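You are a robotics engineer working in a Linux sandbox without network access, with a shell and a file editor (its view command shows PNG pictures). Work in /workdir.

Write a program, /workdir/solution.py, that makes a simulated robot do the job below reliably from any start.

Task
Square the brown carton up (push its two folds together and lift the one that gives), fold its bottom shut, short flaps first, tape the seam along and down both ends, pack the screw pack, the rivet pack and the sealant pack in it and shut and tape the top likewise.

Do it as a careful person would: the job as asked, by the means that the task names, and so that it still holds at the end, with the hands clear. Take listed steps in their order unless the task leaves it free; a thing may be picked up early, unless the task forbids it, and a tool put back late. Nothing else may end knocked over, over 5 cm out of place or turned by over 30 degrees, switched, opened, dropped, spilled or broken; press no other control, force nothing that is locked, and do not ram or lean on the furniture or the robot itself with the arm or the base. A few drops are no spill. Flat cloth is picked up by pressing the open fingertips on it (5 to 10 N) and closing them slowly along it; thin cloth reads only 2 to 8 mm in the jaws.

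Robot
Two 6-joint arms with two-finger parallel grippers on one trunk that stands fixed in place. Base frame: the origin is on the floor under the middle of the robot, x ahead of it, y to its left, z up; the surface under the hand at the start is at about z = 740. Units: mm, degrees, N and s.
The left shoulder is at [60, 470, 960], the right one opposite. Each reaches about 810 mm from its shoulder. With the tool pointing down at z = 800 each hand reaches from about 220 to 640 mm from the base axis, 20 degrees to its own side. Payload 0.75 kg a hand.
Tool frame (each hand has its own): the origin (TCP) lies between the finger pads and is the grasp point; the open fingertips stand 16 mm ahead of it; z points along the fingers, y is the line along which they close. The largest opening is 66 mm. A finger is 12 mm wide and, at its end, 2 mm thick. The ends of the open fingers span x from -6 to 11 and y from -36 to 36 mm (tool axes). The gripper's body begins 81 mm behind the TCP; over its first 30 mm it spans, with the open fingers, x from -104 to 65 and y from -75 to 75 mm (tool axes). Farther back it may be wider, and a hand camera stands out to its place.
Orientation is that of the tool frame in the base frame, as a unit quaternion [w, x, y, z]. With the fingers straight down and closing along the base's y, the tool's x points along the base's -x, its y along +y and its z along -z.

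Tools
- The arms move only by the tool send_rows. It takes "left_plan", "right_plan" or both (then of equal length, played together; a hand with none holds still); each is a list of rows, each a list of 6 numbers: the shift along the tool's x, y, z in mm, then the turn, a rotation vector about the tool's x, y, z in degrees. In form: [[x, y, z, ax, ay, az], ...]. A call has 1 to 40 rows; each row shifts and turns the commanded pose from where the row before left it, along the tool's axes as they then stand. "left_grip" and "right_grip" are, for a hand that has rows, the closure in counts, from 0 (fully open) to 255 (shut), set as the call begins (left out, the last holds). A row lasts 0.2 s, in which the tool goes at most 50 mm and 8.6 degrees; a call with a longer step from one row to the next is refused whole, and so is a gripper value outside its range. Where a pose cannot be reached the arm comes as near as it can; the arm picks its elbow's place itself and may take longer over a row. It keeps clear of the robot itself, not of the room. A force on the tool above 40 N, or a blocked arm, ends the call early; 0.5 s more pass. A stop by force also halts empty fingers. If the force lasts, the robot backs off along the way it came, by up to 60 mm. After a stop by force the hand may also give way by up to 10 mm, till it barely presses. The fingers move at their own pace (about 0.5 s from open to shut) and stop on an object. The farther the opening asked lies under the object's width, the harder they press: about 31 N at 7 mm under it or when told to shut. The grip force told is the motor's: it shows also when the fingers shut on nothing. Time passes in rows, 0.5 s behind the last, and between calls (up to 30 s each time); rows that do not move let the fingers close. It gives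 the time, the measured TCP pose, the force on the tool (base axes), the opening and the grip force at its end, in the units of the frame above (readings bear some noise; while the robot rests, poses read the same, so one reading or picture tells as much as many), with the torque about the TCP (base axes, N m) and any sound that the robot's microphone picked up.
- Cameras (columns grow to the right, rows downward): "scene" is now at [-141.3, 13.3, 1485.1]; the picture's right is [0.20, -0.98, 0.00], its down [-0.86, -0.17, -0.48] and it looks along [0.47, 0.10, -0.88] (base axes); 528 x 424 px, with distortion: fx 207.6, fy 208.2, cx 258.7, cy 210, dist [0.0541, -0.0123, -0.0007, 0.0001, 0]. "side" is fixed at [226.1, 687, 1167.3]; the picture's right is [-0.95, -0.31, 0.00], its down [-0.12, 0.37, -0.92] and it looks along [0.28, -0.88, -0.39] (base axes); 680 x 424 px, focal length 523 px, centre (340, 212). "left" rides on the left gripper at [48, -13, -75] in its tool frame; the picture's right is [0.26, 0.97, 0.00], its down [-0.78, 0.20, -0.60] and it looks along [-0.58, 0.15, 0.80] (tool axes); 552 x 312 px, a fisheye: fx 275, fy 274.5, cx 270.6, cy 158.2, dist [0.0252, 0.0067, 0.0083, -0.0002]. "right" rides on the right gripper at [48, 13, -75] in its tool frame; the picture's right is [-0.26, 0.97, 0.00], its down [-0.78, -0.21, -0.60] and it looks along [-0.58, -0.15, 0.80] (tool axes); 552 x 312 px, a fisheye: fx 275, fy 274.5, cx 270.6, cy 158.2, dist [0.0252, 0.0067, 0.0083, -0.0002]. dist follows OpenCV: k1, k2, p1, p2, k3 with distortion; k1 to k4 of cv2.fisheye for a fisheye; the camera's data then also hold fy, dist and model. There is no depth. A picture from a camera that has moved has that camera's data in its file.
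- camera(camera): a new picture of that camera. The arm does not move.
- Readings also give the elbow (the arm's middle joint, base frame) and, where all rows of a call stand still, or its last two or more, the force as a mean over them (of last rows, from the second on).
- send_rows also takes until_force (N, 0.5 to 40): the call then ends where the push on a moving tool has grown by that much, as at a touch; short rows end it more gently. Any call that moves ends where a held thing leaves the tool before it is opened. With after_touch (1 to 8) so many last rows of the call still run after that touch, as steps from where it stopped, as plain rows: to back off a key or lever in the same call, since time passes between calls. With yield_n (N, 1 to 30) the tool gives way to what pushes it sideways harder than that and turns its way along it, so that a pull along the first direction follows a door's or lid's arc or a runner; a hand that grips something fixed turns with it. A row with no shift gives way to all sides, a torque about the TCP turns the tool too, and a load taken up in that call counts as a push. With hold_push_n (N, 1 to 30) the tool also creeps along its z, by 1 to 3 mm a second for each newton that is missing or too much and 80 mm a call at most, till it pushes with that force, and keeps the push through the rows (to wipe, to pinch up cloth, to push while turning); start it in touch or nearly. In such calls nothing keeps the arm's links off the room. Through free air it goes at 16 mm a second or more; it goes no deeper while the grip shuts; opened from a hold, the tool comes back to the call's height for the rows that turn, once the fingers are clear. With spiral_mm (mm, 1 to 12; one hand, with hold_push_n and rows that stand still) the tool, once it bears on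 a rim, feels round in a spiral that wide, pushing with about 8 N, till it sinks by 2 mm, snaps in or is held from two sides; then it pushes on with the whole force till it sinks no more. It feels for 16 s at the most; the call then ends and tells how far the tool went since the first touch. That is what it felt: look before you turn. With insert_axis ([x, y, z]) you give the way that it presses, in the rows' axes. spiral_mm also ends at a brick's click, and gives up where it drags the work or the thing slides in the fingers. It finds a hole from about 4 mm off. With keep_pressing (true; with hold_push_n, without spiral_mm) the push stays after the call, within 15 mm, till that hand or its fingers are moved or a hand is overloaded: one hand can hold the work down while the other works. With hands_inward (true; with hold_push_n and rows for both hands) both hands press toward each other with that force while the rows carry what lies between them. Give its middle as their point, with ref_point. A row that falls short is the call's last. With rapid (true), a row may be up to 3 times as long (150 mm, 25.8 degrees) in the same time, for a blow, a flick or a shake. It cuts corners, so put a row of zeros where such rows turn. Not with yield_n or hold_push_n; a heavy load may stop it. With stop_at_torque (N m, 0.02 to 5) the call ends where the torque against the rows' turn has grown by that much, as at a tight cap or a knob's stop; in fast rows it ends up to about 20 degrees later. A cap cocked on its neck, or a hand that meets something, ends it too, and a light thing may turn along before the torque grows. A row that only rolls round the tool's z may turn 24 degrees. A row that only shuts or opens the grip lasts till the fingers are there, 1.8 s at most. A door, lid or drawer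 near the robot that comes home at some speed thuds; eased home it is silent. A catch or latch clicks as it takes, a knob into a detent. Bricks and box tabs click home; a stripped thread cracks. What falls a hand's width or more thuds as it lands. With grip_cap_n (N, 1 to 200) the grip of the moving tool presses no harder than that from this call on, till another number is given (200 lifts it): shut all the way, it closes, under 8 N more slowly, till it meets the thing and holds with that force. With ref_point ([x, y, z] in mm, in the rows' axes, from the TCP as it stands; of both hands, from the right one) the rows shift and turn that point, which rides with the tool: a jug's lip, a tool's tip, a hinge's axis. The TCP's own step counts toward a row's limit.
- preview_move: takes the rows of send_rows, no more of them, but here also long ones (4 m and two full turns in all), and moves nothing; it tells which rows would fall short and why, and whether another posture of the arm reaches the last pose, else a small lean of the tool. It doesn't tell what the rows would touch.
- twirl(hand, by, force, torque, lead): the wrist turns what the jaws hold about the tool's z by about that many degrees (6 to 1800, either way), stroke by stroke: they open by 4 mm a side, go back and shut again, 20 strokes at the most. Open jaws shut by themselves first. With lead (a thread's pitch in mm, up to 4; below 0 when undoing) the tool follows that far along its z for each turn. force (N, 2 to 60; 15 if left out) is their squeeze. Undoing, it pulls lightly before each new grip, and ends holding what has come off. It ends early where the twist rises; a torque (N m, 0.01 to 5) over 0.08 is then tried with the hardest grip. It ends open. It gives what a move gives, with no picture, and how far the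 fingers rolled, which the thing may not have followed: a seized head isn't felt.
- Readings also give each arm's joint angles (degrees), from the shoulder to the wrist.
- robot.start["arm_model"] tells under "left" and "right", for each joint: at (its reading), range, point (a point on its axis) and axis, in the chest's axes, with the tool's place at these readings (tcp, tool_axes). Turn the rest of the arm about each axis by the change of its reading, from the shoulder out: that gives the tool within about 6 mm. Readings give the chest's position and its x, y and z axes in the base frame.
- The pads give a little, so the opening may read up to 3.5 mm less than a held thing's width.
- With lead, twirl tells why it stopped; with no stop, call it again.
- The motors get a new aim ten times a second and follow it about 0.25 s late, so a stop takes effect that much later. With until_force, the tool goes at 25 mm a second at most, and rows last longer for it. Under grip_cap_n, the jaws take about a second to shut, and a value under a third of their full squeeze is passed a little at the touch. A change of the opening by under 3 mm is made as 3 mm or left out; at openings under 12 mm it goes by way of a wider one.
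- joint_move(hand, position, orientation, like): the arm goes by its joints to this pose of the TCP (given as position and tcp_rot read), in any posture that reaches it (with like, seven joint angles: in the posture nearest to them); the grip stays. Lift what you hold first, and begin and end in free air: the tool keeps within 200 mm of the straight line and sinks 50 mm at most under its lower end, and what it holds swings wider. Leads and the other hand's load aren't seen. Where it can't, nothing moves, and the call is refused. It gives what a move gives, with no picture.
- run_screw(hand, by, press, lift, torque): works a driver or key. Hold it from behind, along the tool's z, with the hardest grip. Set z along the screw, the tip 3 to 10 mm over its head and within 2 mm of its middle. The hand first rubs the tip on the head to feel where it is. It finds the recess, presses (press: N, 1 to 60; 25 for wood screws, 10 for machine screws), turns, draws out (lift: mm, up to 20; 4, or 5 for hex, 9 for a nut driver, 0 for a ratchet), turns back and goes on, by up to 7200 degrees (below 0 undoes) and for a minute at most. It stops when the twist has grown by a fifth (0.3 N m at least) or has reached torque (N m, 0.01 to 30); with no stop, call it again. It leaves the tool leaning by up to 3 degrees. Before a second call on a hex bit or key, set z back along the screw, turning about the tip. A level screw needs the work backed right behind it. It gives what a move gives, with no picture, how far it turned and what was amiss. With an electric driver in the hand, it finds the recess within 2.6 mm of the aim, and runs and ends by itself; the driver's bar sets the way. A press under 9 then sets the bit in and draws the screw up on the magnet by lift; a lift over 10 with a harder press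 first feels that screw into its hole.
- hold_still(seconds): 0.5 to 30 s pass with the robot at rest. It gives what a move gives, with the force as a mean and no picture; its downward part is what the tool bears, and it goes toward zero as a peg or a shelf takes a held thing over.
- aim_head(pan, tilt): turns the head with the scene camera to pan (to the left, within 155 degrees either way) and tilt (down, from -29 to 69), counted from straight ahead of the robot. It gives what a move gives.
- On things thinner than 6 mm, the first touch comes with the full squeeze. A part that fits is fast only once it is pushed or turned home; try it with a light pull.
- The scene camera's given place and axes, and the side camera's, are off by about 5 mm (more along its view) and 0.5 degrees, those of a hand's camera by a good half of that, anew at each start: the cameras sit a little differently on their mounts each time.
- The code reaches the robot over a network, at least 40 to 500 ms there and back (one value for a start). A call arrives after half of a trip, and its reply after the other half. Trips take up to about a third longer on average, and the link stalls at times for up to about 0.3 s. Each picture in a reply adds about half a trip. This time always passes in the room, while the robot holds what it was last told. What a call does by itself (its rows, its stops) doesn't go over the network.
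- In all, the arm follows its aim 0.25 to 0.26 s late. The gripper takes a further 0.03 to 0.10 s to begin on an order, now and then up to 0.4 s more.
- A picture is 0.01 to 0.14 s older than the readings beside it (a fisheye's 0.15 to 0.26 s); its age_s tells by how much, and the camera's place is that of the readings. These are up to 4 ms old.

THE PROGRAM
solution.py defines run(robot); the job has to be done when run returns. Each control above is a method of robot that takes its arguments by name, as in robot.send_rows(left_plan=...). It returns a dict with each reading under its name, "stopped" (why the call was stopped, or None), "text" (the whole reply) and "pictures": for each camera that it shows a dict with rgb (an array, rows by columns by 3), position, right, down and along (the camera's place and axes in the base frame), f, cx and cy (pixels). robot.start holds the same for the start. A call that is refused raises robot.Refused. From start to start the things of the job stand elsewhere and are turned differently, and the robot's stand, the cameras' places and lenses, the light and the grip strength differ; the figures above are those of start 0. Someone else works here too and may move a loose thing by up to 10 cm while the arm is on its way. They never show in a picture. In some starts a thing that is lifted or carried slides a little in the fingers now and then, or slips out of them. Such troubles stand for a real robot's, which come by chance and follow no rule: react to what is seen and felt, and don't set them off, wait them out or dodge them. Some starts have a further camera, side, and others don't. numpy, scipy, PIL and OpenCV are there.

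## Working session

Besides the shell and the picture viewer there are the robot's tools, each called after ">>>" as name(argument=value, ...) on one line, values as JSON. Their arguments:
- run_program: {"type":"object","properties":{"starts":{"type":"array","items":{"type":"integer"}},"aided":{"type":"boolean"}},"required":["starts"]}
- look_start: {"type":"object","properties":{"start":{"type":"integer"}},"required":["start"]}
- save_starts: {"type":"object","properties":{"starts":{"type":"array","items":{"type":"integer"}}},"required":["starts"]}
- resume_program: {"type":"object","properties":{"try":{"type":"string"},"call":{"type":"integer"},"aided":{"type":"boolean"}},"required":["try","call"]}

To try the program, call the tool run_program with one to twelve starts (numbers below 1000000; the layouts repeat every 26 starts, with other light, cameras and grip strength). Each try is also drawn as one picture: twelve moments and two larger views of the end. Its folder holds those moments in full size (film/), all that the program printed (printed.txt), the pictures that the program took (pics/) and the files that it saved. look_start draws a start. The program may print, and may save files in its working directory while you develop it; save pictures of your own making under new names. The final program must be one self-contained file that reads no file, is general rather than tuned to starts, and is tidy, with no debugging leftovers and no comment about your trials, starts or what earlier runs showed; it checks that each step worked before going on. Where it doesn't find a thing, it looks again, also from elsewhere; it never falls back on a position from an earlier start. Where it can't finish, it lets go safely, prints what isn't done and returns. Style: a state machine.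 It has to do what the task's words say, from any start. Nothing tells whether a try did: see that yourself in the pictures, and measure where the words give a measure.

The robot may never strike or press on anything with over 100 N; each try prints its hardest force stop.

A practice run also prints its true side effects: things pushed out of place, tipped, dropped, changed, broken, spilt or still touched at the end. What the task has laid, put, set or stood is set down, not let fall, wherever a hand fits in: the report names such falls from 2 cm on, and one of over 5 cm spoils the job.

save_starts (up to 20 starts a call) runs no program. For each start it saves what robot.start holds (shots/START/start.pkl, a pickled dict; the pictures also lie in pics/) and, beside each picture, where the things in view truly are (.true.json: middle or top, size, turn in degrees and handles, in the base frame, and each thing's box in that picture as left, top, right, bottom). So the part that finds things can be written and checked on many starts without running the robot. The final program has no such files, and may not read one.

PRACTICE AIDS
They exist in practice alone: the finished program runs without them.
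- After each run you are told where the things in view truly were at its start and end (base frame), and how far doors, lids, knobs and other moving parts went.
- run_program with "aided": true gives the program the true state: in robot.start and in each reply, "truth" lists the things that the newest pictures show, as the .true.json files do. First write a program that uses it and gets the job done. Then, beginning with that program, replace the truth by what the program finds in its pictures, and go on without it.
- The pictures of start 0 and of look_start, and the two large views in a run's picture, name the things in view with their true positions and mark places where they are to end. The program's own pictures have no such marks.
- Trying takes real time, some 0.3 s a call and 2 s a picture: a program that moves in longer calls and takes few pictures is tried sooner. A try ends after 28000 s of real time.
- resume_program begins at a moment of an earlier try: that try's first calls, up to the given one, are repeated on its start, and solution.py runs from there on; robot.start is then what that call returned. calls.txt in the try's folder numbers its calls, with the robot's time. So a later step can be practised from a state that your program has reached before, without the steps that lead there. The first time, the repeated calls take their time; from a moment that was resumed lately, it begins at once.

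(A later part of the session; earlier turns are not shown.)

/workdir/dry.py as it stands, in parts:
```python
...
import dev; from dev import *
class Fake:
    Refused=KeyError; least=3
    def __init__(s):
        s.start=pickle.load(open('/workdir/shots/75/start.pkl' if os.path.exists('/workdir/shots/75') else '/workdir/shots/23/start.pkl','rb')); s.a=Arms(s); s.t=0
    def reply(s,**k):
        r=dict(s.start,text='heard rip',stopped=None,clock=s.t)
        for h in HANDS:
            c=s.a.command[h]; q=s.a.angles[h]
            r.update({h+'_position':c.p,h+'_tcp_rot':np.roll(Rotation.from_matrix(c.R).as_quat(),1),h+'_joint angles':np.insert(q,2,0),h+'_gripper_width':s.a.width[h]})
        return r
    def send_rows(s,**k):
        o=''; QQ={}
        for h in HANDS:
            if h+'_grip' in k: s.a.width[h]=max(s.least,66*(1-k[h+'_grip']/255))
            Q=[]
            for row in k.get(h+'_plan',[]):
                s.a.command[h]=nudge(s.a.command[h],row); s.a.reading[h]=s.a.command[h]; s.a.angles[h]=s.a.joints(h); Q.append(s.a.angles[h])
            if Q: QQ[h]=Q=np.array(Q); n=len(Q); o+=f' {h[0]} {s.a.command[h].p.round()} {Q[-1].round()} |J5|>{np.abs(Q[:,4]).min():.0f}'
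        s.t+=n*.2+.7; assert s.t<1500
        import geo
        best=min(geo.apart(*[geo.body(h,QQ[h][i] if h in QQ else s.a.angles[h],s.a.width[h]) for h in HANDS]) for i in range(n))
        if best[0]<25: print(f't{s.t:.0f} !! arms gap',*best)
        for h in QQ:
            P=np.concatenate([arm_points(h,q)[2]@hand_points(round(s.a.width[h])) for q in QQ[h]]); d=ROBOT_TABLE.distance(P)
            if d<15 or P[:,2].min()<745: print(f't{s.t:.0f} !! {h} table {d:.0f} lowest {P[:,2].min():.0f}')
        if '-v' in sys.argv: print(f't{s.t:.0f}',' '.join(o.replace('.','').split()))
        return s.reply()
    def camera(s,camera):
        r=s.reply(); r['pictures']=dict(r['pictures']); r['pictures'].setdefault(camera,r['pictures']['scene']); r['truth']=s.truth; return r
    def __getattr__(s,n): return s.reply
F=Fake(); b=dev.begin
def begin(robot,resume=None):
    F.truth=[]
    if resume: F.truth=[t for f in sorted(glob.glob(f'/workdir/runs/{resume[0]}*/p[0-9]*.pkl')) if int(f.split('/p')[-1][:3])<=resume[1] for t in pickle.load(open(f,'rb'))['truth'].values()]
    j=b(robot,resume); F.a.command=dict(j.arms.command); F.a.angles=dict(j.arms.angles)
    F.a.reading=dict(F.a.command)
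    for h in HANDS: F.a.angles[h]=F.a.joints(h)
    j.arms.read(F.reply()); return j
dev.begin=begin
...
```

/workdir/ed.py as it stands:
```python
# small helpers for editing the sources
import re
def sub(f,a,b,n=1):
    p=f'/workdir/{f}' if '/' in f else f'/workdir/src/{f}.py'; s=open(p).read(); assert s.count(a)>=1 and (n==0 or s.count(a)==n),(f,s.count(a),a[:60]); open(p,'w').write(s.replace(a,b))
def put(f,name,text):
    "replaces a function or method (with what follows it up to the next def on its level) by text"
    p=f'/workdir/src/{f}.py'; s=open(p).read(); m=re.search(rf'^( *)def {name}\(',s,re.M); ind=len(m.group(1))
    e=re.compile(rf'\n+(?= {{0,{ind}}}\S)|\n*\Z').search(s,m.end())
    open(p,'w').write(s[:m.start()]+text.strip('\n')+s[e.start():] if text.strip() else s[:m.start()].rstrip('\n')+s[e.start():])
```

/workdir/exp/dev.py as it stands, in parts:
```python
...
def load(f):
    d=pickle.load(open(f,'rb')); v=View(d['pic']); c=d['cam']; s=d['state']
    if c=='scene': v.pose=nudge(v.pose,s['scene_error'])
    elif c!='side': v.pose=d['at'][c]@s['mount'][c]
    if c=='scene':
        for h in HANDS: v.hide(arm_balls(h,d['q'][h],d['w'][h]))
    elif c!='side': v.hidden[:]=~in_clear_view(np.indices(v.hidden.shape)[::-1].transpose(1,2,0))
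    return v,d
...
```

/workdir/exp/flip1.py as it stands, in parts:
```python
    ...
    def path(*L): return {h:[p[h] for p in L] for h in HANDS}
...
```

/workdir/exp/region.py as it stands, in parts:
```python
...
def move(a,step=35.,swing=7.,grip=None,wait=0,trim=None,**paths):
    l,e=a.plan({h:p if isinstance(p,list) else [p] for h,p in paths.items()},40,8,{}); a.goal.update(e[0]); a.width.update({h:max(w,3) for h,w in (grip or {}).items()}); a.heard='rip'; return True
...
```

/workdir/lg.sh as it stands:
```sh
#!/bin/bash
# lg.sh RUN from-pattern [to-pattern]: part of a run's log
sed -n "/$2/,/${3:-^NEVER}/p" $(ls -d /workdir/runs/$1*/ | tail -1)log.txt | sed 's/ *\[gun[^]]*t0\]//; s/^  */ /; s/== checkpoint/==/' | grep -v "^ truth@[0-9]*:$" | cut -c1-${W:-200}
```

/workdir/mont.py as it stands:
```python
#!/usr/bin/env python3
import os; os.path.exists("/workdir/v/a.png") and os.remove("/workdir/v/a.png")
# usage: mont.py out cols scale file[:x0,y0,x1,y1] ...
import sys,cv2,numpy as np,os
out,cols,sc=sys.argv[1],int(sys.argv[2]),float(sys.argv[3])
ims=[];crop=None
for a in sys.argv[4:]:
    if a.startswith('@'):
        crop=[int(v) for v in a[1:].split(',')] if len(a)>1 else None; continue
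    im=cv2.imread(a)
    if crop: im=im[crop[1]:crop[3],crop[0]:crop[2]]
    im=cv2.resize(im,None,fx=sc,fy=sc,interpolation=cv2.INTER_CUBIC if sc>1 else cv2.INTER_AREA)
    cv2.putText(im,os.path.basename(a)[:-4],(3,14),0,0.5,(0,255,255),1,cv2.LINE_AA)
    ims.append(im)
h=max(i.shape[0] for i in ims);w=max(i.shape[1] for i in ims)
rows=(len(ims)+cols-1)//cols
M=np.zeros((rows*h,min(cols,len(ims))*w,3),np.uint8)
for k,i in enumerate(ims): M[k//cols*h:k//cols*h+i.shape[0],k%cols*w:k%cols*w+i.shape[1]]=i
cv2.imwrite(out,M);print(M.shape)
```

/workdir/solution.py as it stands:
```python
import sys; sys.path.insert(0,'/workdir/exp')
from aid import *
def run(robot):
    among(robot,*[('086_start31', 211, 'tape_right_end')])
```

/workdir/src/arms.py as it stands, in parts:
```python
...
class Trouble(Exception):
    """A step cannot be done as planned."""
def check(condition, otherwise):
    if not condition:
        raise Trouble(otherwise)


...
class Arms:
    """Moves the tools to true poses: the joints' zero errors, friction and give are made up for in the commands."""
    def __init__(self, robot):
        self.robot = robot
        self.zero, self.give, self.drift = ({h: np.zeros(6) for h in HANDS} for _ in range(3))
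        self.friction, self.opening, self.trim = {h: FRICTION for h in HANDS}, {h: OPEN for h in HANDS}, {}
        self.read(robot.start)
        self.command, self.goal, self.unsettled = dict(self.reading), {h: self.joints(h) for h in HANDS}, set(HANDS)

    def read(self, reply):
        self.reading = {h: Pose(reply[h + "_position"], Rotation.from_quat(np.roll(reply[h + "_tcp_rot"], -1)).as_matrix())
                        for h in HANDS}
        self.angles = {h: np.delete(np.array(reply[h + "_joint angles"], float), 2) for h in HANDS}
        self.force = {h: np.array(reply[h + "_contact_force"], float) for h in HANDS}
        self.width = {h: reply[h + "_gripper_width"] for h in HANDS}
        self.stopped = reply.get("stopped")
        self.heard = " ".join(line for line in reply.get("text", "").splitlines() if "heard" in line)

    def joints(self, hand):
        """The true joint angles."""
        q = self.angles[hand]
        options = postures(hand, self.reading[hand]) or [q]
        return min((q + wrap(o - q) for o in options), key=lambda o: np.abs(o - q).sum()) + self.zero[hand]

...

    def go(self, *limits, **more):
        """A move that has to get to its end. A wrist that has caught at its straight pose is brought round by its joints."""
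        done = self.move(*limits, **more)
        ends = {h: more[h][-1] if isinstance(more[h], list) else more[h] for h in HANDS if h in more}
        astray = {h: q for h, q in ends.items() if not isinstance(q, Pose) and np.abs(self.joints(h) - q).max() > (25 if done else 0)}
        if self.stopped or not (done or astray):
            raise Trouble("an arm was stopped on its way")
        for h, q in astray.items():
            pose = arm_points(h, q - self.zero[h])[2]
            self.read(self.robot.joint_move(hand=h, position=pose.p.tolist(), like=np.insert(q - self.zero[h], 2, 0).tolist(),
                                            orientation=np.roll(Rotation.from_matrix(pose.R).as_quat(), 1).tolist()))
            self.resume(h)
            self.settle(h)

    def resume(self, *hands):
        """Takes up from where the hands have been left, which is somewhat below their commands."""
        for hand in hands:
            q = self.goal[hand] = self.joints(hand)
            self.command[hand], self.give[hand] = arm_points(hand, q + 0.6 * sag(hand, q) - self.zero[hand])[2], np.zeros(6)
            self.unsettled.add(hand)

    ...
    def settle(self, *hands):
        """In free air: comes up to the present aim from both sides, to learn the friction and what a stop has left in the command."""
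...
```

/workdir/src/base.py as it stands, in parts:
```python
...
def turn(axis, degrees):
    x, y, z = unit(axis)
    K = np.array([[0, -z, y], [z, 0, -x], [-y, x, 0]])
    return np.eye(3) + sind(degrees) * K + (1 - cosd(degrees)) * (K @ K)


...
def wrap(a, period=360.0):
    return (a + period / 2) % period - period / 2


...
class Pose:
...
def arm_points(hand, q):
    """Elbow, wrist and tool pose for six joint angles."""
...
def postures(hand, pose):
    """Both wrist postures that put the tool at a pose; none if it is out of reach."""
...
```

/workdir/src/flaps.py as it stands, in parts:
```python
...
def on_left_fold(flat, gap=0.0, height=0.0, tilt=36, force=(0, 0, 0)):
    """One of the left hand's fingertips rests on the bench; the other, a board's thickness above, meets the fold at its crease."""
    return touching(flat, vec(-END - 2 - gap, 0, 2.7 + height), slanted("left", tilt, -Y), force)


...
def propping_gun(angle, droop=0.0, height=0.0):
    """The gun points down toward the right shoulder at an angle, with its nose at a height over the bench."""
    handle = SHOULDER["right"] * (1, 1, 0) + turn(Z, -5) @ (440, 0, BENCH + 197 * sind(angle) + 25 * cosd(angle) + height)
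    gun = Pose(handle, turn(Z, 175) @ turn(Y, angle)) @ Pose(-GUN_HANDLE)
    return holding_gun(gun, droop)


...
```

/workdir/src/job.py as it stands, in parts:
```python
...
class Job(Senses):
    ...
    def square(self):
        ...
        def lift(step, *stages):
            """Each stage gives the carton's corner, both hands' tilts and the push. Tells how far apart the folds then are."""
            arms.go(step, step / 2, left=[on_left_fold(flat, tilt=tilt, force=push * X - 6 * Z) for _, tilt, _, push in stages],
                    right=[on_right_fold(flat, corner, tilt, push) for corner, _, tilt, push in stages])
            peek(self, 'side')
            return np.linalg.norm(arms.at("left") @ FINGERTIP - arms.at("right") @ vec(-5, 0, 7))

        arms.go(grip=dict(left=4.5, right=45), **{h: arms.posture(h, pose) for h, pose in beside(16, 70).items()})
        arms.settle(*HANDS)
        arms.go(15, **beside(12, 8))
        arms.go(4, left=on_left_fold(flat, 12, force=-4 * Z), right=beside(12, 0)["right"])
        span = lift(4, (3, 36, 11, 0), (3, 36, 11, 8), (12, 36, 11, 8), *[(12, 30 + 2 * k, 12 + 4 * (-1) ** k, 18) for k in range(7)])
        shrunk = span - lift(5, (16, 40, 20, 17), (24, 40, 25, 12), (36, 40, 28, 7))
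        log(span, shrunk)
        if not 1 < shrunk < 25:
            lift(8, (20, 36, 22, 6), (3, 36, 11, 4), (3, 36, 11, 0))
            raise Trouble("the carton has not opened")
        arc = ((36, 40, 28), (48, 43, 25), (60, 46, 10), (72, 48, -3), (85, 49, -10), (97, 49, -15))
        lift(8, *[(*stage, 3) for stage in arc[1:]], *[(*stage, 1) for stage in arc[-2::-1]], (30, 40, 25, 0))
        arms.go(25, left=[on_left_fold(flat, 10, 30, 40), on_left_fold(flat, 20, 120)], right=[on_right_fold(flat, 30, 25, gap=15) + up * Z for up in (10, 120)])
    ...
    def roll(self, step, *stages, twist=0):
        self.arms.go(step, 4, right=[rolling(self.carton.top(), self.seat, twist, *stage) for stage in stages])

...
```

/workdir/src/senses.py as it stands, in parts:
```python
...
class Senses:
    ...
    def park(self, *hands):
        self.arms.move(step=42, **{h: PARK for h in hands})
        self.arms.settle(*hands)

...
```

```bash
cd /workdir && cat > /tmp/x.py <<'E'
import sys; sys.path.insert(0,'/workdir/exp')
from aid import *
E=[]
for f in glob.glob('/workdir/shots/*/start.pkl'):
    class R: start=pickle.load(open(f,'rb'))
    a=Arms(R)
    for h in HANDS: E.append(np.r_[a.joints(h)-a.angles[h],arm_points(h,a.angles[h])[2].p-a.reading[h].p])
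np.set_printoptions(precision=2); E=np.array(E); print(len(E),E.mean(0),np.abs(E).max(0))
E
python3 /tmp/x.py; W=200 ./lg.sh 086_start28 'checkpoint 118' 'checkpoint 125'; W=200 ./lg.sh 086_start28 'checkpoint 160' '^#166'; W=200 ./lg.sh 086_start28 '^#243' 'checkpoint 251'
```

```text
64 [ 0.01 -0.1   0.12 -0.04 -0.03  0.04  0.16 -0.1  -0.19] [0.1  0.4  0.65 0.18 0.36 0.22 0.73 0.71 0.81]
== 118 after shift_flat
-- square
#119 t237 L[405 42 825] e[1 0 -1] a0 F[0 0 2] w5 R[487 -412 833] e[1 0 2] a0 F[1 0 3] w45
#120 t239 L[405 41 762] e[0 3 -1] a0 F[-2 3 4] w5 R[485 -409 772] e[0 0 3] a0 F[0 0 3] w45
#121 t240 L[406 40 761] e[1 2 5] a0 F[-11 15 19] w5 R[485 -408 763] e[0 0 2] a0 F[1 0 1] w45
#122 t244 L[412 31 761] e[0 0 0] a0 F[2 -1 0] w4 R[480 -397 783] e[0 0 0] a0 F[-1 0 0] w45 stopped in row 16 (left hand): passed its limit at 40 N 
 175, in square 166, in lift 167, in go
!! dev.Trouble: an arm was stopped on its way
 truth@124: [carton 432 -106 742 y-80 t0]
== 125 after square
== 160 after shift_flat
-- square
#161 t329 L[408 21 828] e[-2 -3 2] a1 F[1 0 2] w4 R[481 -431 831] e[-3 1 0] a0 F[1 -1 2] w45
#162 t331 L[410 18 767] e[-2 -2 3] a1 F[-2 2 2] w4 R[482 -428 770] e[-2 0 1] a0 F[1 0 1] w45
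#163 t332 L[410 18 761] e[-1 -2 5] a1 F[-5 6 12] w3 R[481 -427 762] e[-3 1 1] a0 F[0 0 2] w45
#165 t342 L[417 9 759] e[4 0 5] a1 F[-4 18 11] w1 R[480 -417 787] e[-1 -4 1] a1 F[-2 -18 3] w45
 truth@166: [carton 440 -127 742 y-80 t0] lw=12
#167 t347 L[417 9 760] e[4 0 5] a1 F[-3 10 10] w1 R[479 -396 847] e[2 -9 1] a1 F[-1 -9 0] w45
 truth@168: [carton 441 -127 742 y-80 t0] lw=34
414.7445723440419 12.135457651799754
#170 t359 L[417 8 760] e[4 -1 5] a1 F[-2 5 10] w2 R[478 -401 834] e[0 -5 1] a1 F[1 0 2] w45
 truth@171: [carton 441 -129 742 y-80 t0] lw=31
#172 t362 L[409 25 871] e[-1 -3 -4] a0 F[1 0 -3] w4 R[481 -410 959] e[0 -1 -1] a0 F[0 1 -2] w45
#173 t366 L[376 467 1176] e[2 -3 1] a0 F[1 0 -2] w4 R[373 -468 1177] e[-1 2 3] a0 F[-1 -1 -2] w45
 truth@174: [carton 441 -128 742 y-80 t0]
 carton [449 -202] y-81 c30 moved [9 4 0] fit 0.99 err [1 -2 -1 0]
== 175 after square
-- stand
#176 t372 R[317 -287 940] e[0 1 0] a1 F[4 4 -1] w50
#177 t375 R[315 -287 838] e[-2 1 0] a1 F[1 1 3] w50
#178 t377 R[379 -276 827] e[1 2 -1] a0 F[-2 -1 4] w50
#179 t379 R[380 -277 828] e[2 2 -1] a1 F[-2 -2 3] w3
#180 t385 R[482 -204 978] e[1 0 2] a0 F[-7 -4 -3] w2
#181 t387 R[484 -208 959] e[3 -4 0] a1 F[4 1 5] w3
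#182 t388 R[484 -209 959] e[3 -4 0] a1 F[-1 0 1] w41
#183 t393 R[373 -469 1175] e[-1 1 0] a0 F[4 0 4] w41
 truth@184: [carton 328 -159 876 y-72 t90]
 carton [406 -193] y-73 c49 moved [16 -5 -1] fit 0.83 err [3 0 -1 -1]
== 185 after stand
-- overfold
#186 t402 L[365 19 973] e[0 -3 4] a0 F[0 0 2] w0 R[504 -285 1064] e[0 2 2] a0 F[-9 -3 -4] w41
#187 t404 L[342 -31 912] e[-1 -3 3] a0 F[-4 4 2] w0 R[492 -250 960] e[-1 0 1] a0 F[1 0 2] w41
#188 t406 R[492 -250 958] e[-2 1 -1] a0 F[-1 -1 3] w2
#189 t414 L[319 -29 908] e[0 0 -3] a1 F[2 -3 -4] w0 R[493 -168 959] e[-1 2 -2] a0 F[5 4 1] w2
#190 t416 L[307 58 969] e[1 -2 -2] a0 F[2 -3 -3] w0 R[492 -169 959] e[-1 1 0] a0 F[2 2 5] w2
 truth@191: [carton 320 -190 876 y-71 t90] lw=87 rw=87
 carton [400 -166] y-71 c87 moved [8 -2 1] fit 0.92 err [0 0 0 0]
== 192 after overfold
-- fold_left
#193 t421 L[369 19 1052] e[0 -2 -4] a0 F[0 0 -3] w40
#194 t424 L[387 -31 1007] e[0 1 1] a0 F[-4 7 -2] w40
#195 t429 L[376 -103 930] e[-3 -1 1] a0 F[-4 7 2] w40 R[493 -172 958] e[0 -3 -1] a0 F[4 3 6] w3
 truth@196: [carton 322 -198 876 y-70 t90] lbf=112 lw=88 rw=88
#197 t432 L[351 -20 1003] e[1 -2 -3] a0 F[4 -6 0] w40
 truth@198: [carton 322 -198 876 y-70 t90] lbf=59 lw=88 rw=88
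 carton [403 -172] y-71 c90 moved [1 1 0] fit 0.88 err [0 1 -1 2]
== 199 after fold_left
-- fold_right
#200 t437 L[286 -104 1002] e[-1 -1 3] a0 F[-2 6 -1] w30
#201 t438 L[286 -105 1002] e[0 -2 4] a1 F[-2 5 0] w2
#202 t440 R[493 -173 957] e[-1 -4 -2] a1 F[0 -1 -1] w30
#203 t442 R[504 -202 1053] e[0 -2 4] a1 F[-7 -3 -4] w30
#204 t448 R[440 -366 1050] e[1 0 -2] a1 F[6 0 0] w40
#205 t450 R[421 -313 1000] e[0 0 -2] a0 F[6 -1 -1] w40
#206 t455 L[288 -106 1002] e[1 -3 4] a1 F[1 0 7] w2 R[429 -243 926] e[1 2 0] a0 F[0 2 5] w40
 truth@207: [carton 325 -198 876 y-69 t90] lbf=59 lw=90 rbf=108 rw=90
#208 t458 R[458 -328 1003] e[1 0 2] a1 F[-6 0 0] w40
 truth@209: [carton 325 -198 876 y-69 t90] lbf=58 lw=87 rbf=56 rw=87
 carton [404 -170] y-70 c90 moved [-1 2 1] fit 0.89 err [-2 0 -1 3]
#210 t460 L[287 -105 998] e[0 -3 -1] a0 F[0 0 0] w30
#211 t462 L[265 -54 1041] e[-4 -2 -3] a1 F[2 -6 0] w30
== 212 after fold_right
-- fold_long
 truth@213: [carton 325 -198 876 y-69 t90] lbf=58 lw=87 rbf=56 rw=87
 carton [406 -170] y-71 c90 moved [1 1 -1] fit 0.85 err [-1 1 -2 3]
#214 t466 L[276 -66 981] e[-2 0 4] a1 F[-1 6 1] w48 R[534 -274 971] e[-1 3 -1] a1 F[7 1 1] w48
#215 t469 L[294 -117 937] e[-1 -1 1] a0 F[1 -2 5] w48 R[516 -225 930] e[-2 2 -2] a0 F[1 0 6] w48
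#216 t473 L[307 -112 946] e[5 1 6] a2 F[-4 9 9] w17 R[511 -225 943] e[-1 4 5] a0 F[4 2 12] w16
#217 t475 L[315 -112 947] e[9 0 11] a3 F[-3 0 12] w3 R[507 -228 939] e[-2 2 5] a2 F[0 4 18] w4
 truth@218: Kbf=43 [carton 331 -200 878 y-72 t90] fbf=44 lbf=89 lw=91 rbf=109 rw=91
#219 t477 R[512 -230 944] e[0 -1 2] a0 F[-8 -2 -4] w3
#220 t479 R[512 -230 945] e[0 -1 3] a1 F[0 0 1] w16
#221 t481 R[505 -301 985] e[2 0 -2] a1 F[2 1 -3] w16
#222 t484 R[522 -223 1000] e[-1 3 -4] a1 F[11 2 1] w0
#223 t488 L[302 -116 951] e[1 -1 9] a1 F[4 -1 10] w3 R[463 -243 944] e[-3 3 -1] a1 F[1 2 13] w0
#224 t489 L[305 -112 948] e[1 1 2] a1 F[-4 6 2] w3
#225 t490 L[304 -113 950] e[1 0 4] a0 F[-1 4 2] w16
#226 t492 L[311 -43 988] e[-1 -1 -3] a0 F[4 -6 -1] w16
#227 t495 L[317 -107 1010] e[-4 1 2] a0 F[-4 9 -2] w66
#228 t500 L[378 -87 952] e[1 1 5] a1 F[0 1 22] w66
== 229 after fold_long
-- keep_shut
#230 t505 R[374 -468 1174] e[0 2 -1] a0 F[5 2 3] w0
 truth@231: Kbf=90 [carton 322 -200 876 y-74 t90] fbf=90 ftf=3 lbf=90 lw=89 rbf=90
 carton [405 -178] y-75 c90 moved [7 -3 -4] fit 0.96 err [1 2 -1 1]
 height 14.57037160003938
== 232 after keep_shut
-- fetch_gun
 tap [477 -620 769 13] err [-3 -1 0] fit 0.97
#234 t513 R[440 -648 1028] e[1 -1 2] a1 F[-6 3 -2] w66
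#235 t516 R[472 -637 847] e[-1 2 1] a1 F[0 -1 2] w66
 close  tap [478 -617 769 13] err [-2 2 0] moved [1 2] fit 0.92
#238 t519 R[437 -643 818] e[-3 1 -3] a1 F[7 -2 -3] w44
 close  tap [479 -617 769 14] err [-1 2 1] moved [1 1] fit 0.87
#241 t522 R[441 -645 813] e[1 -1 5] a1 F[0 1 2] w44
#242 t524 R[439 -644 776] e[-1 0 -2] a0 F[-2 1 1] w44
#243 t525 R[437 -644 775] e[-3 1 -3] a1 F[-2 0 4] w22
#244 t528 R[440 -646 1021] e[0 -1 -5] a1 F[0 0 -6] w22
== 245 after fetch_gun
-- seat_gun
 seat [54.  -1.9  9.  -0.5 -0.7] 0.96524954
 true droop 49
#248 t535 R[472 -586 1006] e[0 0 0] a0 F[1 -2 0] w0 heard: thud stopped in row 12 (right hand): the held thing left the tool
 333, in seat_gun 330, in prop 167, in go
!! dev.Trouble: an arm was stopped on its way
 truth@250: Kbf=87 [carton 325 -200 876 y-74 t90] fbf=88 lbf=90 lw=89 rbf=90 rw=89
== 251 after seat_gun
-- recover
#252 t538 L[382 -86 957] e[0 0 1] a0 F[-2 3 4] w66 R[472 -588 1009] e[0 -2 3] a0 F[2 0 -1] w24
#253 t540 R[468 -588 1089] e[-1 -3 3] a1 F[-2 1 -3] w24
#254 t544 R[373 -471 1176] e[-1 -1 2] a0 F[4 0 5] w24
#255 t546 R[373 -470 1177] e[-1 0 2] a0 F[-4 0 -4] w24
#256 t547 R[374 -470 1177] e[0 0 2] a0 F[4 1 4] w24
#257 t550 L[366 -42 1048] e[1 0 -2] a0 F[0 -1 -3] w66
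#258 t554 L[373 473 1173] e[-1 3 -2] a0 F[4 0 3] w66
#259 t555 L[375 471 1175] e[1 1 0] a0 F[-3 0 -4] w66
#260 t557 L[374 470 1175] e[0 0 0] a1 F[5 0 3] w66
 recognise shut_aga:5817/0.94 check_se:5757/0.81
 truth@261: Kbf=53 [carton 321 -186 876 y-74 t90] fbf=53 rbf=88 rw=89
== 262 after recover
-- shut_again
 truth@263: Kbf=53 [carton 321 -186 876 y-74 t90] fbf=53 rbf=88 rw=89
 carton [401 -164] y-74 c89 moved [0 0 0] fit 0.94 err [0 -1 0 0]
#264 t563 R[541 -312 1076] e[1 1 2] a0 F[-10 -1 -4] w24
#265 t565 R[516 -226 1001] e[0 0 -3] a1 F[10 2 1] w0
#266 t569 R[455 -242 944] e[-3 1 -1] a0 F[3 0 17] w0
#267 t574 L[262 -18 1077] e[-1 2 -1] a0 F[-3 6 -2] w66
#268 t577 L[322 -94 1010] e[2 3 3] a1 F[-4 8 -2] w66
#269 t581 L[383 -77 952] e[5 3 5] a1 F[0 4 24] w66
== 270 after shut_again
-- keep_shut
#271 t586 R[373 -470 1173] e[-1 0 -2] a0 F[5 1 4] w0
 truth@272: Kbf=90 [carton 311 -188 876 y-78 t90] fbf=90 lbf=90 lw=89 rbf=90 rw=89
 carton [393 -173] y-78 c89 moved [6 -10 -4] fit 0.96 err [1 0 0 0]
 height 14.525162036615711
== 273 after keep_shut
-- fetch_gun
#278 t594 R[382 -564 1100] e[-1 -1 0] a0 F[4 -2 3] w66
#281 t597 R[374 -469 1172] e[0 1 -3] a1 F[-4 0 -4] w66
 tap [479 -617 769 14] fit 0.05 0.03 0.0
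 321, in fetch_gun 75, in see
!! dev.Trouble: the tape gun is not to be seen
 truth@283: Kbf=90 [carton 311 -188 876 y-78 t90] fbf=90 lbf=90 lw=89 rbf=90 rw=89
== 284 after fetch_gun
-- recover
#285 t600 L[385 -78 957] e[7 2 9] a1 F[-4 8 5] w66 R[373 -469 1173] e[-1 1 -2] a1 F[-3 -1 -4] w66
#286 t602 L[367 -35 1038] e[2 1 -5] a1 F[0 -1 -3] w66
#287 t606 L[374 472 1174] e[0 2 -1] a0 F[4 1 3] w66
 recognise shut_aga:6038/0.94 check_se:5989/0.80
 truth@288: Kbf=53 [carton 303 -169 876 y-77 t90] fbf=53 rbf=88 rw=89
== 289 after recover
-- shut_again
 truth@290: Kbf=53 [carton 303 -169 876 y-77 t90] fbf=53 rbf=88 rw=89
 carton [385 -153] y-77 c89 moved [0 0 0] fit 0.94 err [2 -1 0 0]
#291 t615 L[344 32 943] e[1 1 3] a1 F[0 1 2] w66 R[426 -341 935] e[0 -2 0] a0 F[1 0 2] w66
#292 t619 L[358 -13 900] e[3 5 -6] a1 F[-5 17 0] w66 R[416 -296 893] e[0 -5 -7] a1 F[6 -14 -3] w66
#293 t622 L[351 -13 895] e[-2 0 -5] a1 F[4 -6 -2] w66 R[450 -308 896] e[2 -1 1] a0 F[-6 0 2] w66
#294 t624 L[342 20 977] e[0 -1 -3] a0 F[4 -5 -2] w66 R[461 -340 973] e[2 1 -2] a0 F[-1 1 -4] w66
 truth@295: Kbf=52 [carton 314 -194 876 y-71 t90] fbf=52 lbf=88 lw=89 rbf=88 rw=89
 carton [393 -168] y-71 c89 moved [8 -10 1] fit 0.94 err [1 -1 0 0]
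#296 t626 R[538 -308 1077] e[-2 2 3] a0 F[-10 -2 -4] w66
#297 t628 R[510 -223 1000] e[0 2 -4] a1 F[11 2 0] w0
#298 t633 R[449 -241 944] e[-5 3 -1] a1 F[2 1 16] w0
#299 t635 L[248 -32 1081] e[0 -1 3] a0 F[-1 7 -3] w66
#300 t637 L[312 -103 1010] e[4 3 3] a1 F[-3 8 -2] w66
#301 t642 L[369 -82 952] e[4 4 5] a1 F[0 4 24] w66
== 302 after shut_again
-- keep_shut
#303 t647 R[373 -470 1174] e[-1 0 -1] a0 F[4 1 5] w0
 truth@304: Kbf=90 [carton 305 -197 876 y-75 t90] fbf=90 lbf=90 lw=89 rbf=90 rw=89
 carton [386 -176] y-75 c89 moved [5 -9 -4] fit 0.98 err [0 0 0 0]
 height 14.4879853213057
== 305 after keep_shut
-- fetch_gun
#310 t655 R[381 -563 1100] e[-1 1 0] a1 F[5 -2 2] w66
#313 t658 R[374 -470 1177] e[0 0 2] a1 F[-3 0 -3] w66
 tap [479 -617 769 14] fit 0.05 0.03 0.0
 321, in fetch_gun 75, in see
!! dev.Trouble: the tape gun is not to be seen
 truth@315: Kbf=90 [carton 305 -197 876 y-75 t90] fbf=90 lbf=90 lw=89 rbf=90 rw=89
== 316 after fetch_gun
!! gave up
#317 t661 L[370 -83 954] e[5 3 7] a1 F[-3 7 6] w66 R[374 -470 1178] e[0 0 3] a1 F[-4 -1 -3] w66
#318 t663 L[349 -42 1037] e[-1 1 -6] a1 F[0 -1 -2] w66
#319 t667 L[374 469 1175] e[0 -1 0] a0 F[4 -1 2] w66
#243 t525 R[437 -644 775] e[-3 1 -3] a1 F[-2 0 4] w22
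#244 t528 R[440 -646 1021] e[0 -1 -5] a1 F[0 0 -6] w22
== 245 after fetch_gun
-- seat_gun
 seat [54.  -1.9  9.  -0.5 -0.7] 0.96524954
 true droop 49
#248 t535 R[472 -586 1006] e[0 0 0] a0 F[1 -2 0] w0 heard: thud stopped in row 12 (right hand): the held thing left the tool
 333, in seat_gun 330, in prop 167, in go
!! dev.Trouble: an arm was stopped on its way
 truth@250: Kbf=87 [carton 325 -200 876 y-74 t90] fbf=88 lbf=90 lw=89 rbf=90 rw=89
== 251 after seat_gun
```

```bash
cd /workdir
R=runs/086_start28; ./mont.py v/a.png 2 1 $R/p250_s*.png $R/p249_scene.png $R/p276_scene.png $R/p280_right.png
```

```text
(848, 1360, 3)
```

View /workdir/v/a.png

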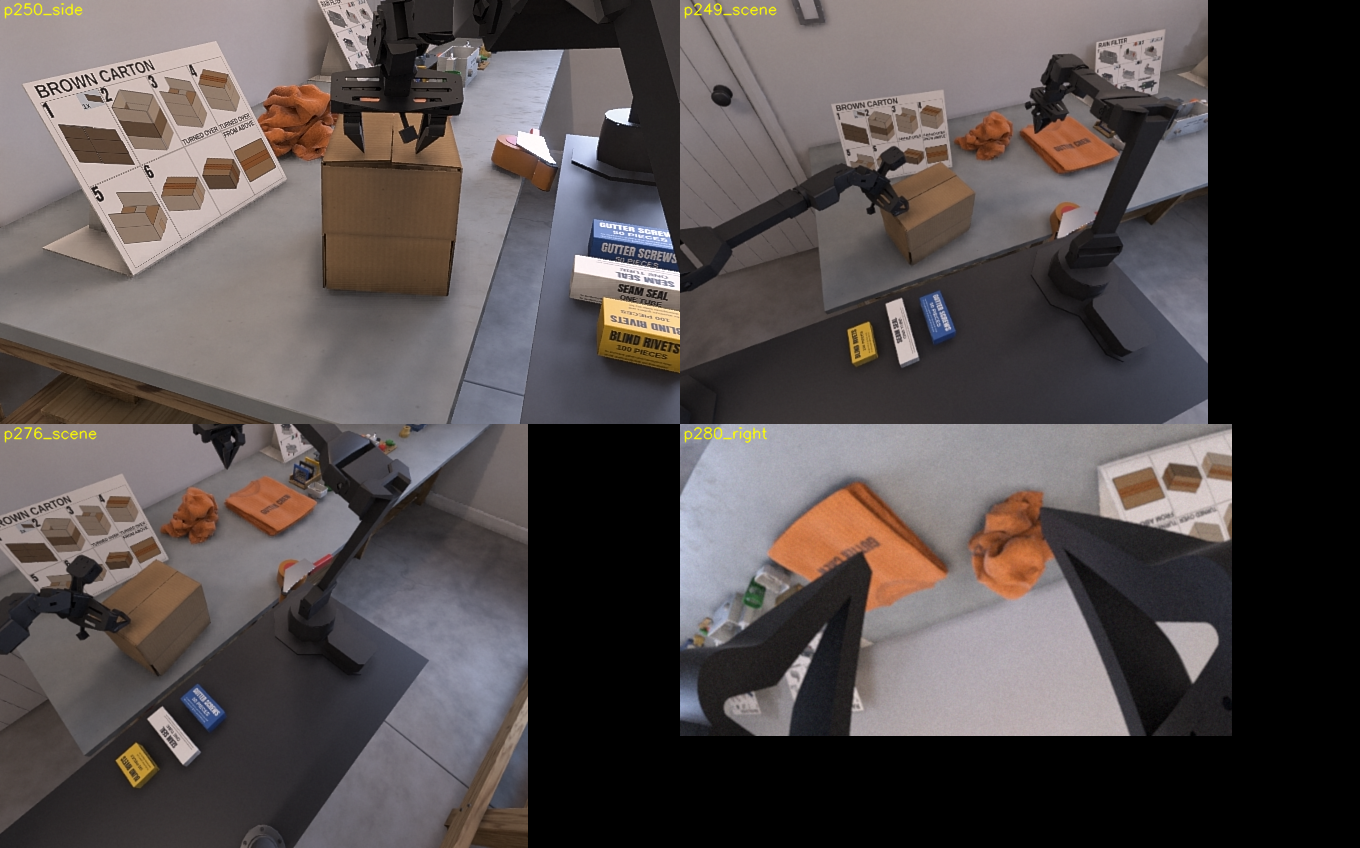

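```bash
cd /workdir && for d in runs/085_start{29,31} runs/086_start{28,29,31,34,35}; do echo -n "${d:5} "; grep "^ *seat \[" $d/log.txt | head -9 | sed 's/.*\[ *//; s/\].*//' | awk '{printf "(%.0f %.0f %.0f) ",$1,$2,$3}'; echo; done; W=170 ./lg.sh 085_start31 '^-- return_gun' '^!!' ; grep -l "left the tool" runs/*/log.txt | tr '\n' ' '
```

```text
085_start29 (35 2 2) (-2 1 -1) (-3 4 -3) (45 1 6) (-2 2 -1) (-1 6 -1) (32 2 0) (-0 1 -3) (-1 6 -2) 
085_start31 (48 -3 6) (-4 2 0) 
086_start28 (54 -2 9) 
086_start29 (36 0 2) (-2 1 -2) (-3 9 -4) (33 -1 1) (-2 -0 -1) (-2 7 -5) (26 -0 0) (-0 -0 -3) (-1 10 -3) 
086_start31 (42 -2 4) (-2 0 -1) (-3 8 -2) (36 -2 2) (-2 1 -1) (-4 10 -1) (56 -2 5) (-2 5 0) (-2 14 -2) 
086_start34 (-0 2 1) (-1 2 -0) (-2 2 -0) (-2 2 0) (3 0 -1) (0 1 -2) (-1 2 -1) (1 0 1) (-0 1 1) 
086_start35 (28 1 1) (-0 1 -2) (-2 4 -2) 
runs/034_start75/log.txt runs/085_start28/log.txt runs/085_start31/log.txt runs/086_start28/log.txt runs/086_start29/log.txt runs/086_start35/log.txt 
```

```bash
cd /workdir && grep -B4 -A3 "left the tool" runs/085_start31/log.txt | cut -c1-190;  grep -B2 -A1 "left the tool" runs/034_start75/log.txt | cut -c1-190; ./mont.py v/a.png 2 1 runs/086_start28/p237_right.png runs/086_start28/p247_right.png runs/086_start31/p222_side.png runs/086_start31/p210_right.png
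```

```text
   truth@235: Kbf=90 [carton 331 -187 876 y-76 t90] fbf=90 lbf=90 lw=90 [gun 357 77 972 y-77 t89]
#236 t525 L[371 467 1176] e[-3 -3 1] a1 F[1 1 -3] w30
#237 t528 R[343 90 1066] e[1 3 -10] a1 F[1 7 -7] w22 heard: snap
#238 t533 R[446 -315 1195] e[1 2 1] a0 F[4 4 -3] w22
#239 t536 R[489 -508 1137] e[0 0 0] a0 F[0 0 2] w0 heard: thud stopped in row 9 (right hand): the held thing left the tool
   348, in tape 359, in lay_gun_down 151, in go
!! dev.Trouble: an arm was stopped on its way
   truth@241: Kbf=90 [carton 331 -187 876 y-76 t90] fbf=90 [gun 494 -593 794 y67 t90]
   truth@149: [carton 340 -244 876 y-74 t88] fbf=-7 ftf=7 lbf=6 lw=93 rbf=79 rw=93
#150 t221 R[513 -212 969] e[1 0 4] a0 F[0 -1 5] w59.7
#151 t224 R[439 -236 1050] e[1 -3 -25] a1 F[1 1 1] w16.0 stopped in row 8 (right hand): the held thing left the tool
   truth@152: [carton 351 -214 858 y-79 t60] fbf=-6 lbf=6 lw=87 rbf=51 rw=87
(848, 1360, 3)
```

View /workdir/v/a.png

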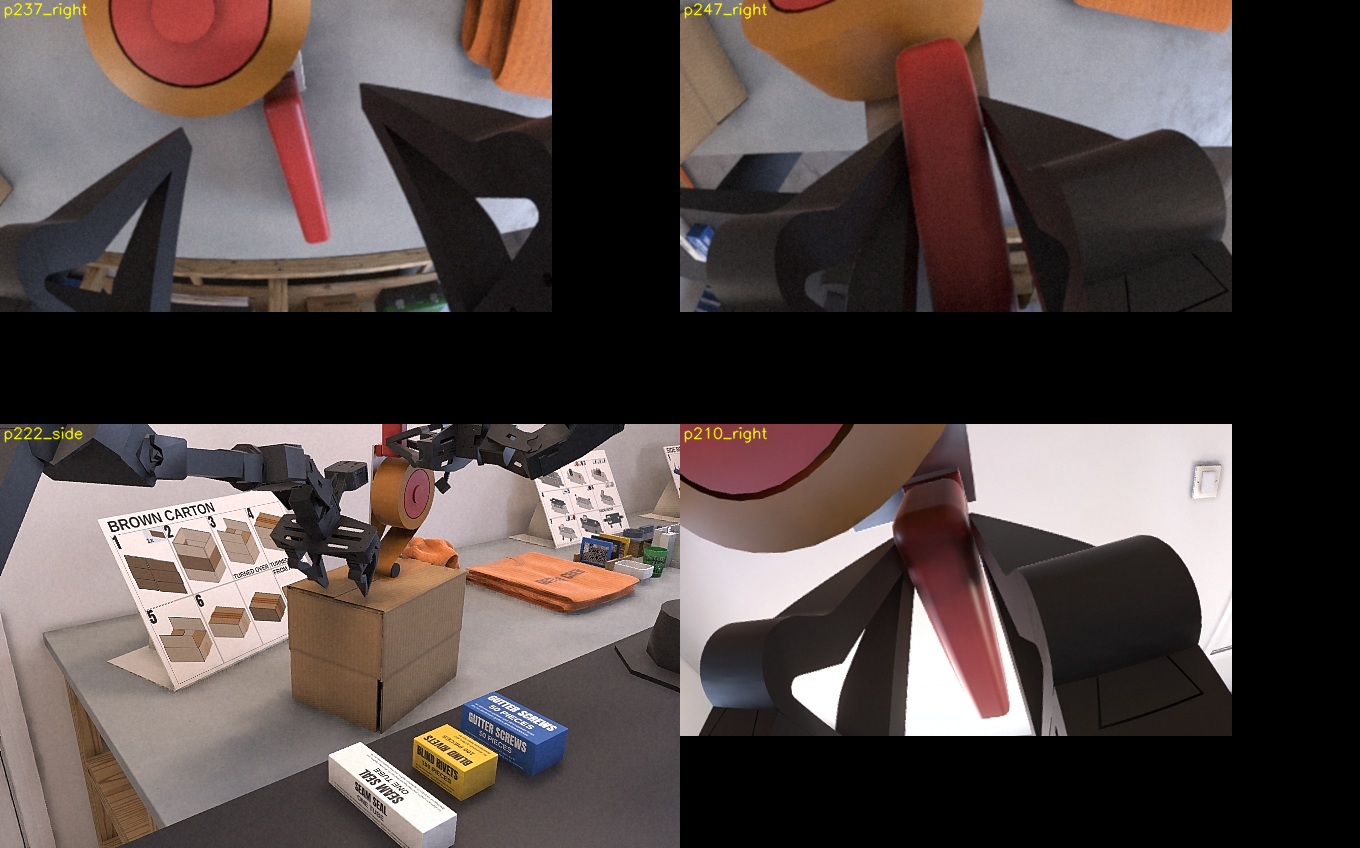

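```bash
cd /workdir
python3 - <<'E'
from ed import *
# readings
sub('arms','''        self.command, self.goal, self.unsettled = dict(self.reading), {h: self.joints(h) for h in HANDS}, set(HANDS)
''','''        self.command, self.goal, self.unsettled = {}, {}, set()
        self.resume(*HANDS)
''')
sub('arms','''        self.reading = {h: Pose(reply[h + "_position"], Rotation.from_quat(np.roll(reply[h + "_tcp_rot"], -1)).as_matrix())
                        for h in HANDS}
''','')
put('arms','joints','''
    def joints(self, hand):
        """The true joint angles."""
        return self.angles[hand] + self.zero[hand]
''')
put('arms','go','''
    def go(self, *limits, **more):
        """A move that has to get to its end. A wrist that has caught at its straight pose is sent on from there."""
        done = self.move(*limits, **more)
        ends = {h: more[h][-1] if isinstance(more[h], list) else more[h] for h in HANDS if h in more}
        free = {h: q for h, q in ends.items() if not isinstance(q, Pose)}
        for again in range(5):
            if done and all(np.abs(self.joints(h) - q).max() < 25 for h, q in free.items()):
                return self.settle(*free) if again else None
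            check(not self.stopped and len(free) == len(ends), "an arm was stopped on its way")
            self.resume(*free)
            done = self.move(*limits, **free)
        raise Trouble("a wrist does not come round")
''')
sub('senses','self.arms.move(step=42, **{h: PARK for h in hands})','self.arms.go(42, **{h: PARK for h in hands})')
sub('./dry.py',"s.a.reading[h]=s.a.command[h]; s.a.angles[h]=s.a.joints(h);","s.a.angles[h]=ik(h,s.a.command[h],s.a.angles[h]);")
sub('./dry.py',"""    F.a.reading=dict(F.a.command)
    for h in HANDS: F.a.angles[h]=F.a.joints(h)
""","""    for h in HANDS: F.a.angles[h]=ik(h,F.a.command[h],F.a.angles[h])
""")
sub('./dry.py',"class Fake:","def ik(h,T,q): return min((q+wrap(o-q) for o in postures(h,T) or [q]),key=lambda o:np.abs(o-q).sum())\nclass Fake:")
sub('./dry.py',"h+'_joint angles':np.insert(q,2,0)","h+'_joint angles':np.insert(q-sag(h,q),2,0)")
# square: touched height
sub('job','''on_left_fold(flat, tilt=tilt, force=push * X - 6 * Z)''','''on_left_fold(flat, 0, touched, tilt, push * X - 6 * Z)''')
sub('job','''        span = lift(4,''','''        touched = np.clip((arms.at("left").p - arms.aim("left").p)[2] - 1, 0, 8)
        span = lift(4,''')
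sub('flaps','turn(Z, -5) @ (440, 0,','turn(Z, -5) @ (500, 0,')
E
./dry.py | tail -3; grep -h -A3 "^-- square" runs/08[56]*/log.txt | awk 'NR%5==4' | cut -c1-100; ls shots | tr '\n' ' '; ls shots/1 shots/1/pics
```

```text
t136 !! left table 11 lowest 772
dry ok, time 443
#121 t230 L[408 38 759] e[-1 1 4] a0 F[-7 9 14] w5 R[486 -407 762] e[-2 3 0] a0 F[1 0 3] w45
#116 t198 L[413 31 758] e[0 1 2] a0 F[-5 7 11] w4 R[467 -421 764] e[3 0 2] a0 F[1 0 2] w45
#121 t241 L[416 36 759] e[0 -2 4] a0 F[-6 9 12] w3 R[494 -407 762] e[1 2 1] a1 F[1 -1 2] w45
#125 t240 L[410 37 761] e[2 0 5] a0 F[-7 8 12] w4 R[482 -411 761] e[-1 -2 0] a0 F[1 1 3] w45
#135 t232 L[408 32 762] e[-1 -1 6] a0 F[-8 10 17] w5 R[464 -414 763] e[0 3 2] a1 F[-1 0 2] w45
#121 t240 L[406 40 761] e[1 2 5] a0 F[-11 15 19] w5 R[485 -408 763] e[0 0 2] a0 F[1 0 1] w45
#142 t286 L[408 18 761] e[-1 -1 6] a1 F[-7 12 16] w6 R[484 -426 761] e[-2 2 0] a0 F[0 0 2] w45
#163 t332 L[410 18 761] e[-1 -2 5] a1 F[-5 6 12] w3 R[481 -427 762] e[-3 1 1] a0 F[0 0 2] w45
#116 t210 L[406 33 755] e[-2 1 0] a0 F[-4 4 8] w4 R[464 -417 762] e[-1 1 1] a0 F[0 0 2] w45
#121 t251 L[408 42 757] e[-1 2 1] a0 F[-4 7 10] w4 R[495 -405 762] e[2 0 0] a0 F[0 0 2] w44
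#120 t239 L[407 31 761] e[4 0 6] a1 F[-7 11 16] w4 R[494 -416 763] e[3 -2 2] a1 F[-1 -1 3] w45
#116 t211 L[405 36 758] e[1 1 2] a0 F[-4 6 11] w5 R[501 -409 763] e[2 0 2] a1 F[1 0 2] w45
0 1 10 101 11 12 127 13 14 15 153 16 17 179 18 19 2 20 21 22 23 24 25 3 4 49 5 6 7 75 8 9 shots/1:
pics
start.pkl

shots/1/pics:
000_left.json
000_left.png
000_left.true.json
000_right.json
000_right.png
000_right.true.json
000_scene.json
000_scene.png
000_scene.true.json
000_side.json
000_side.png
000_side.true.json
```

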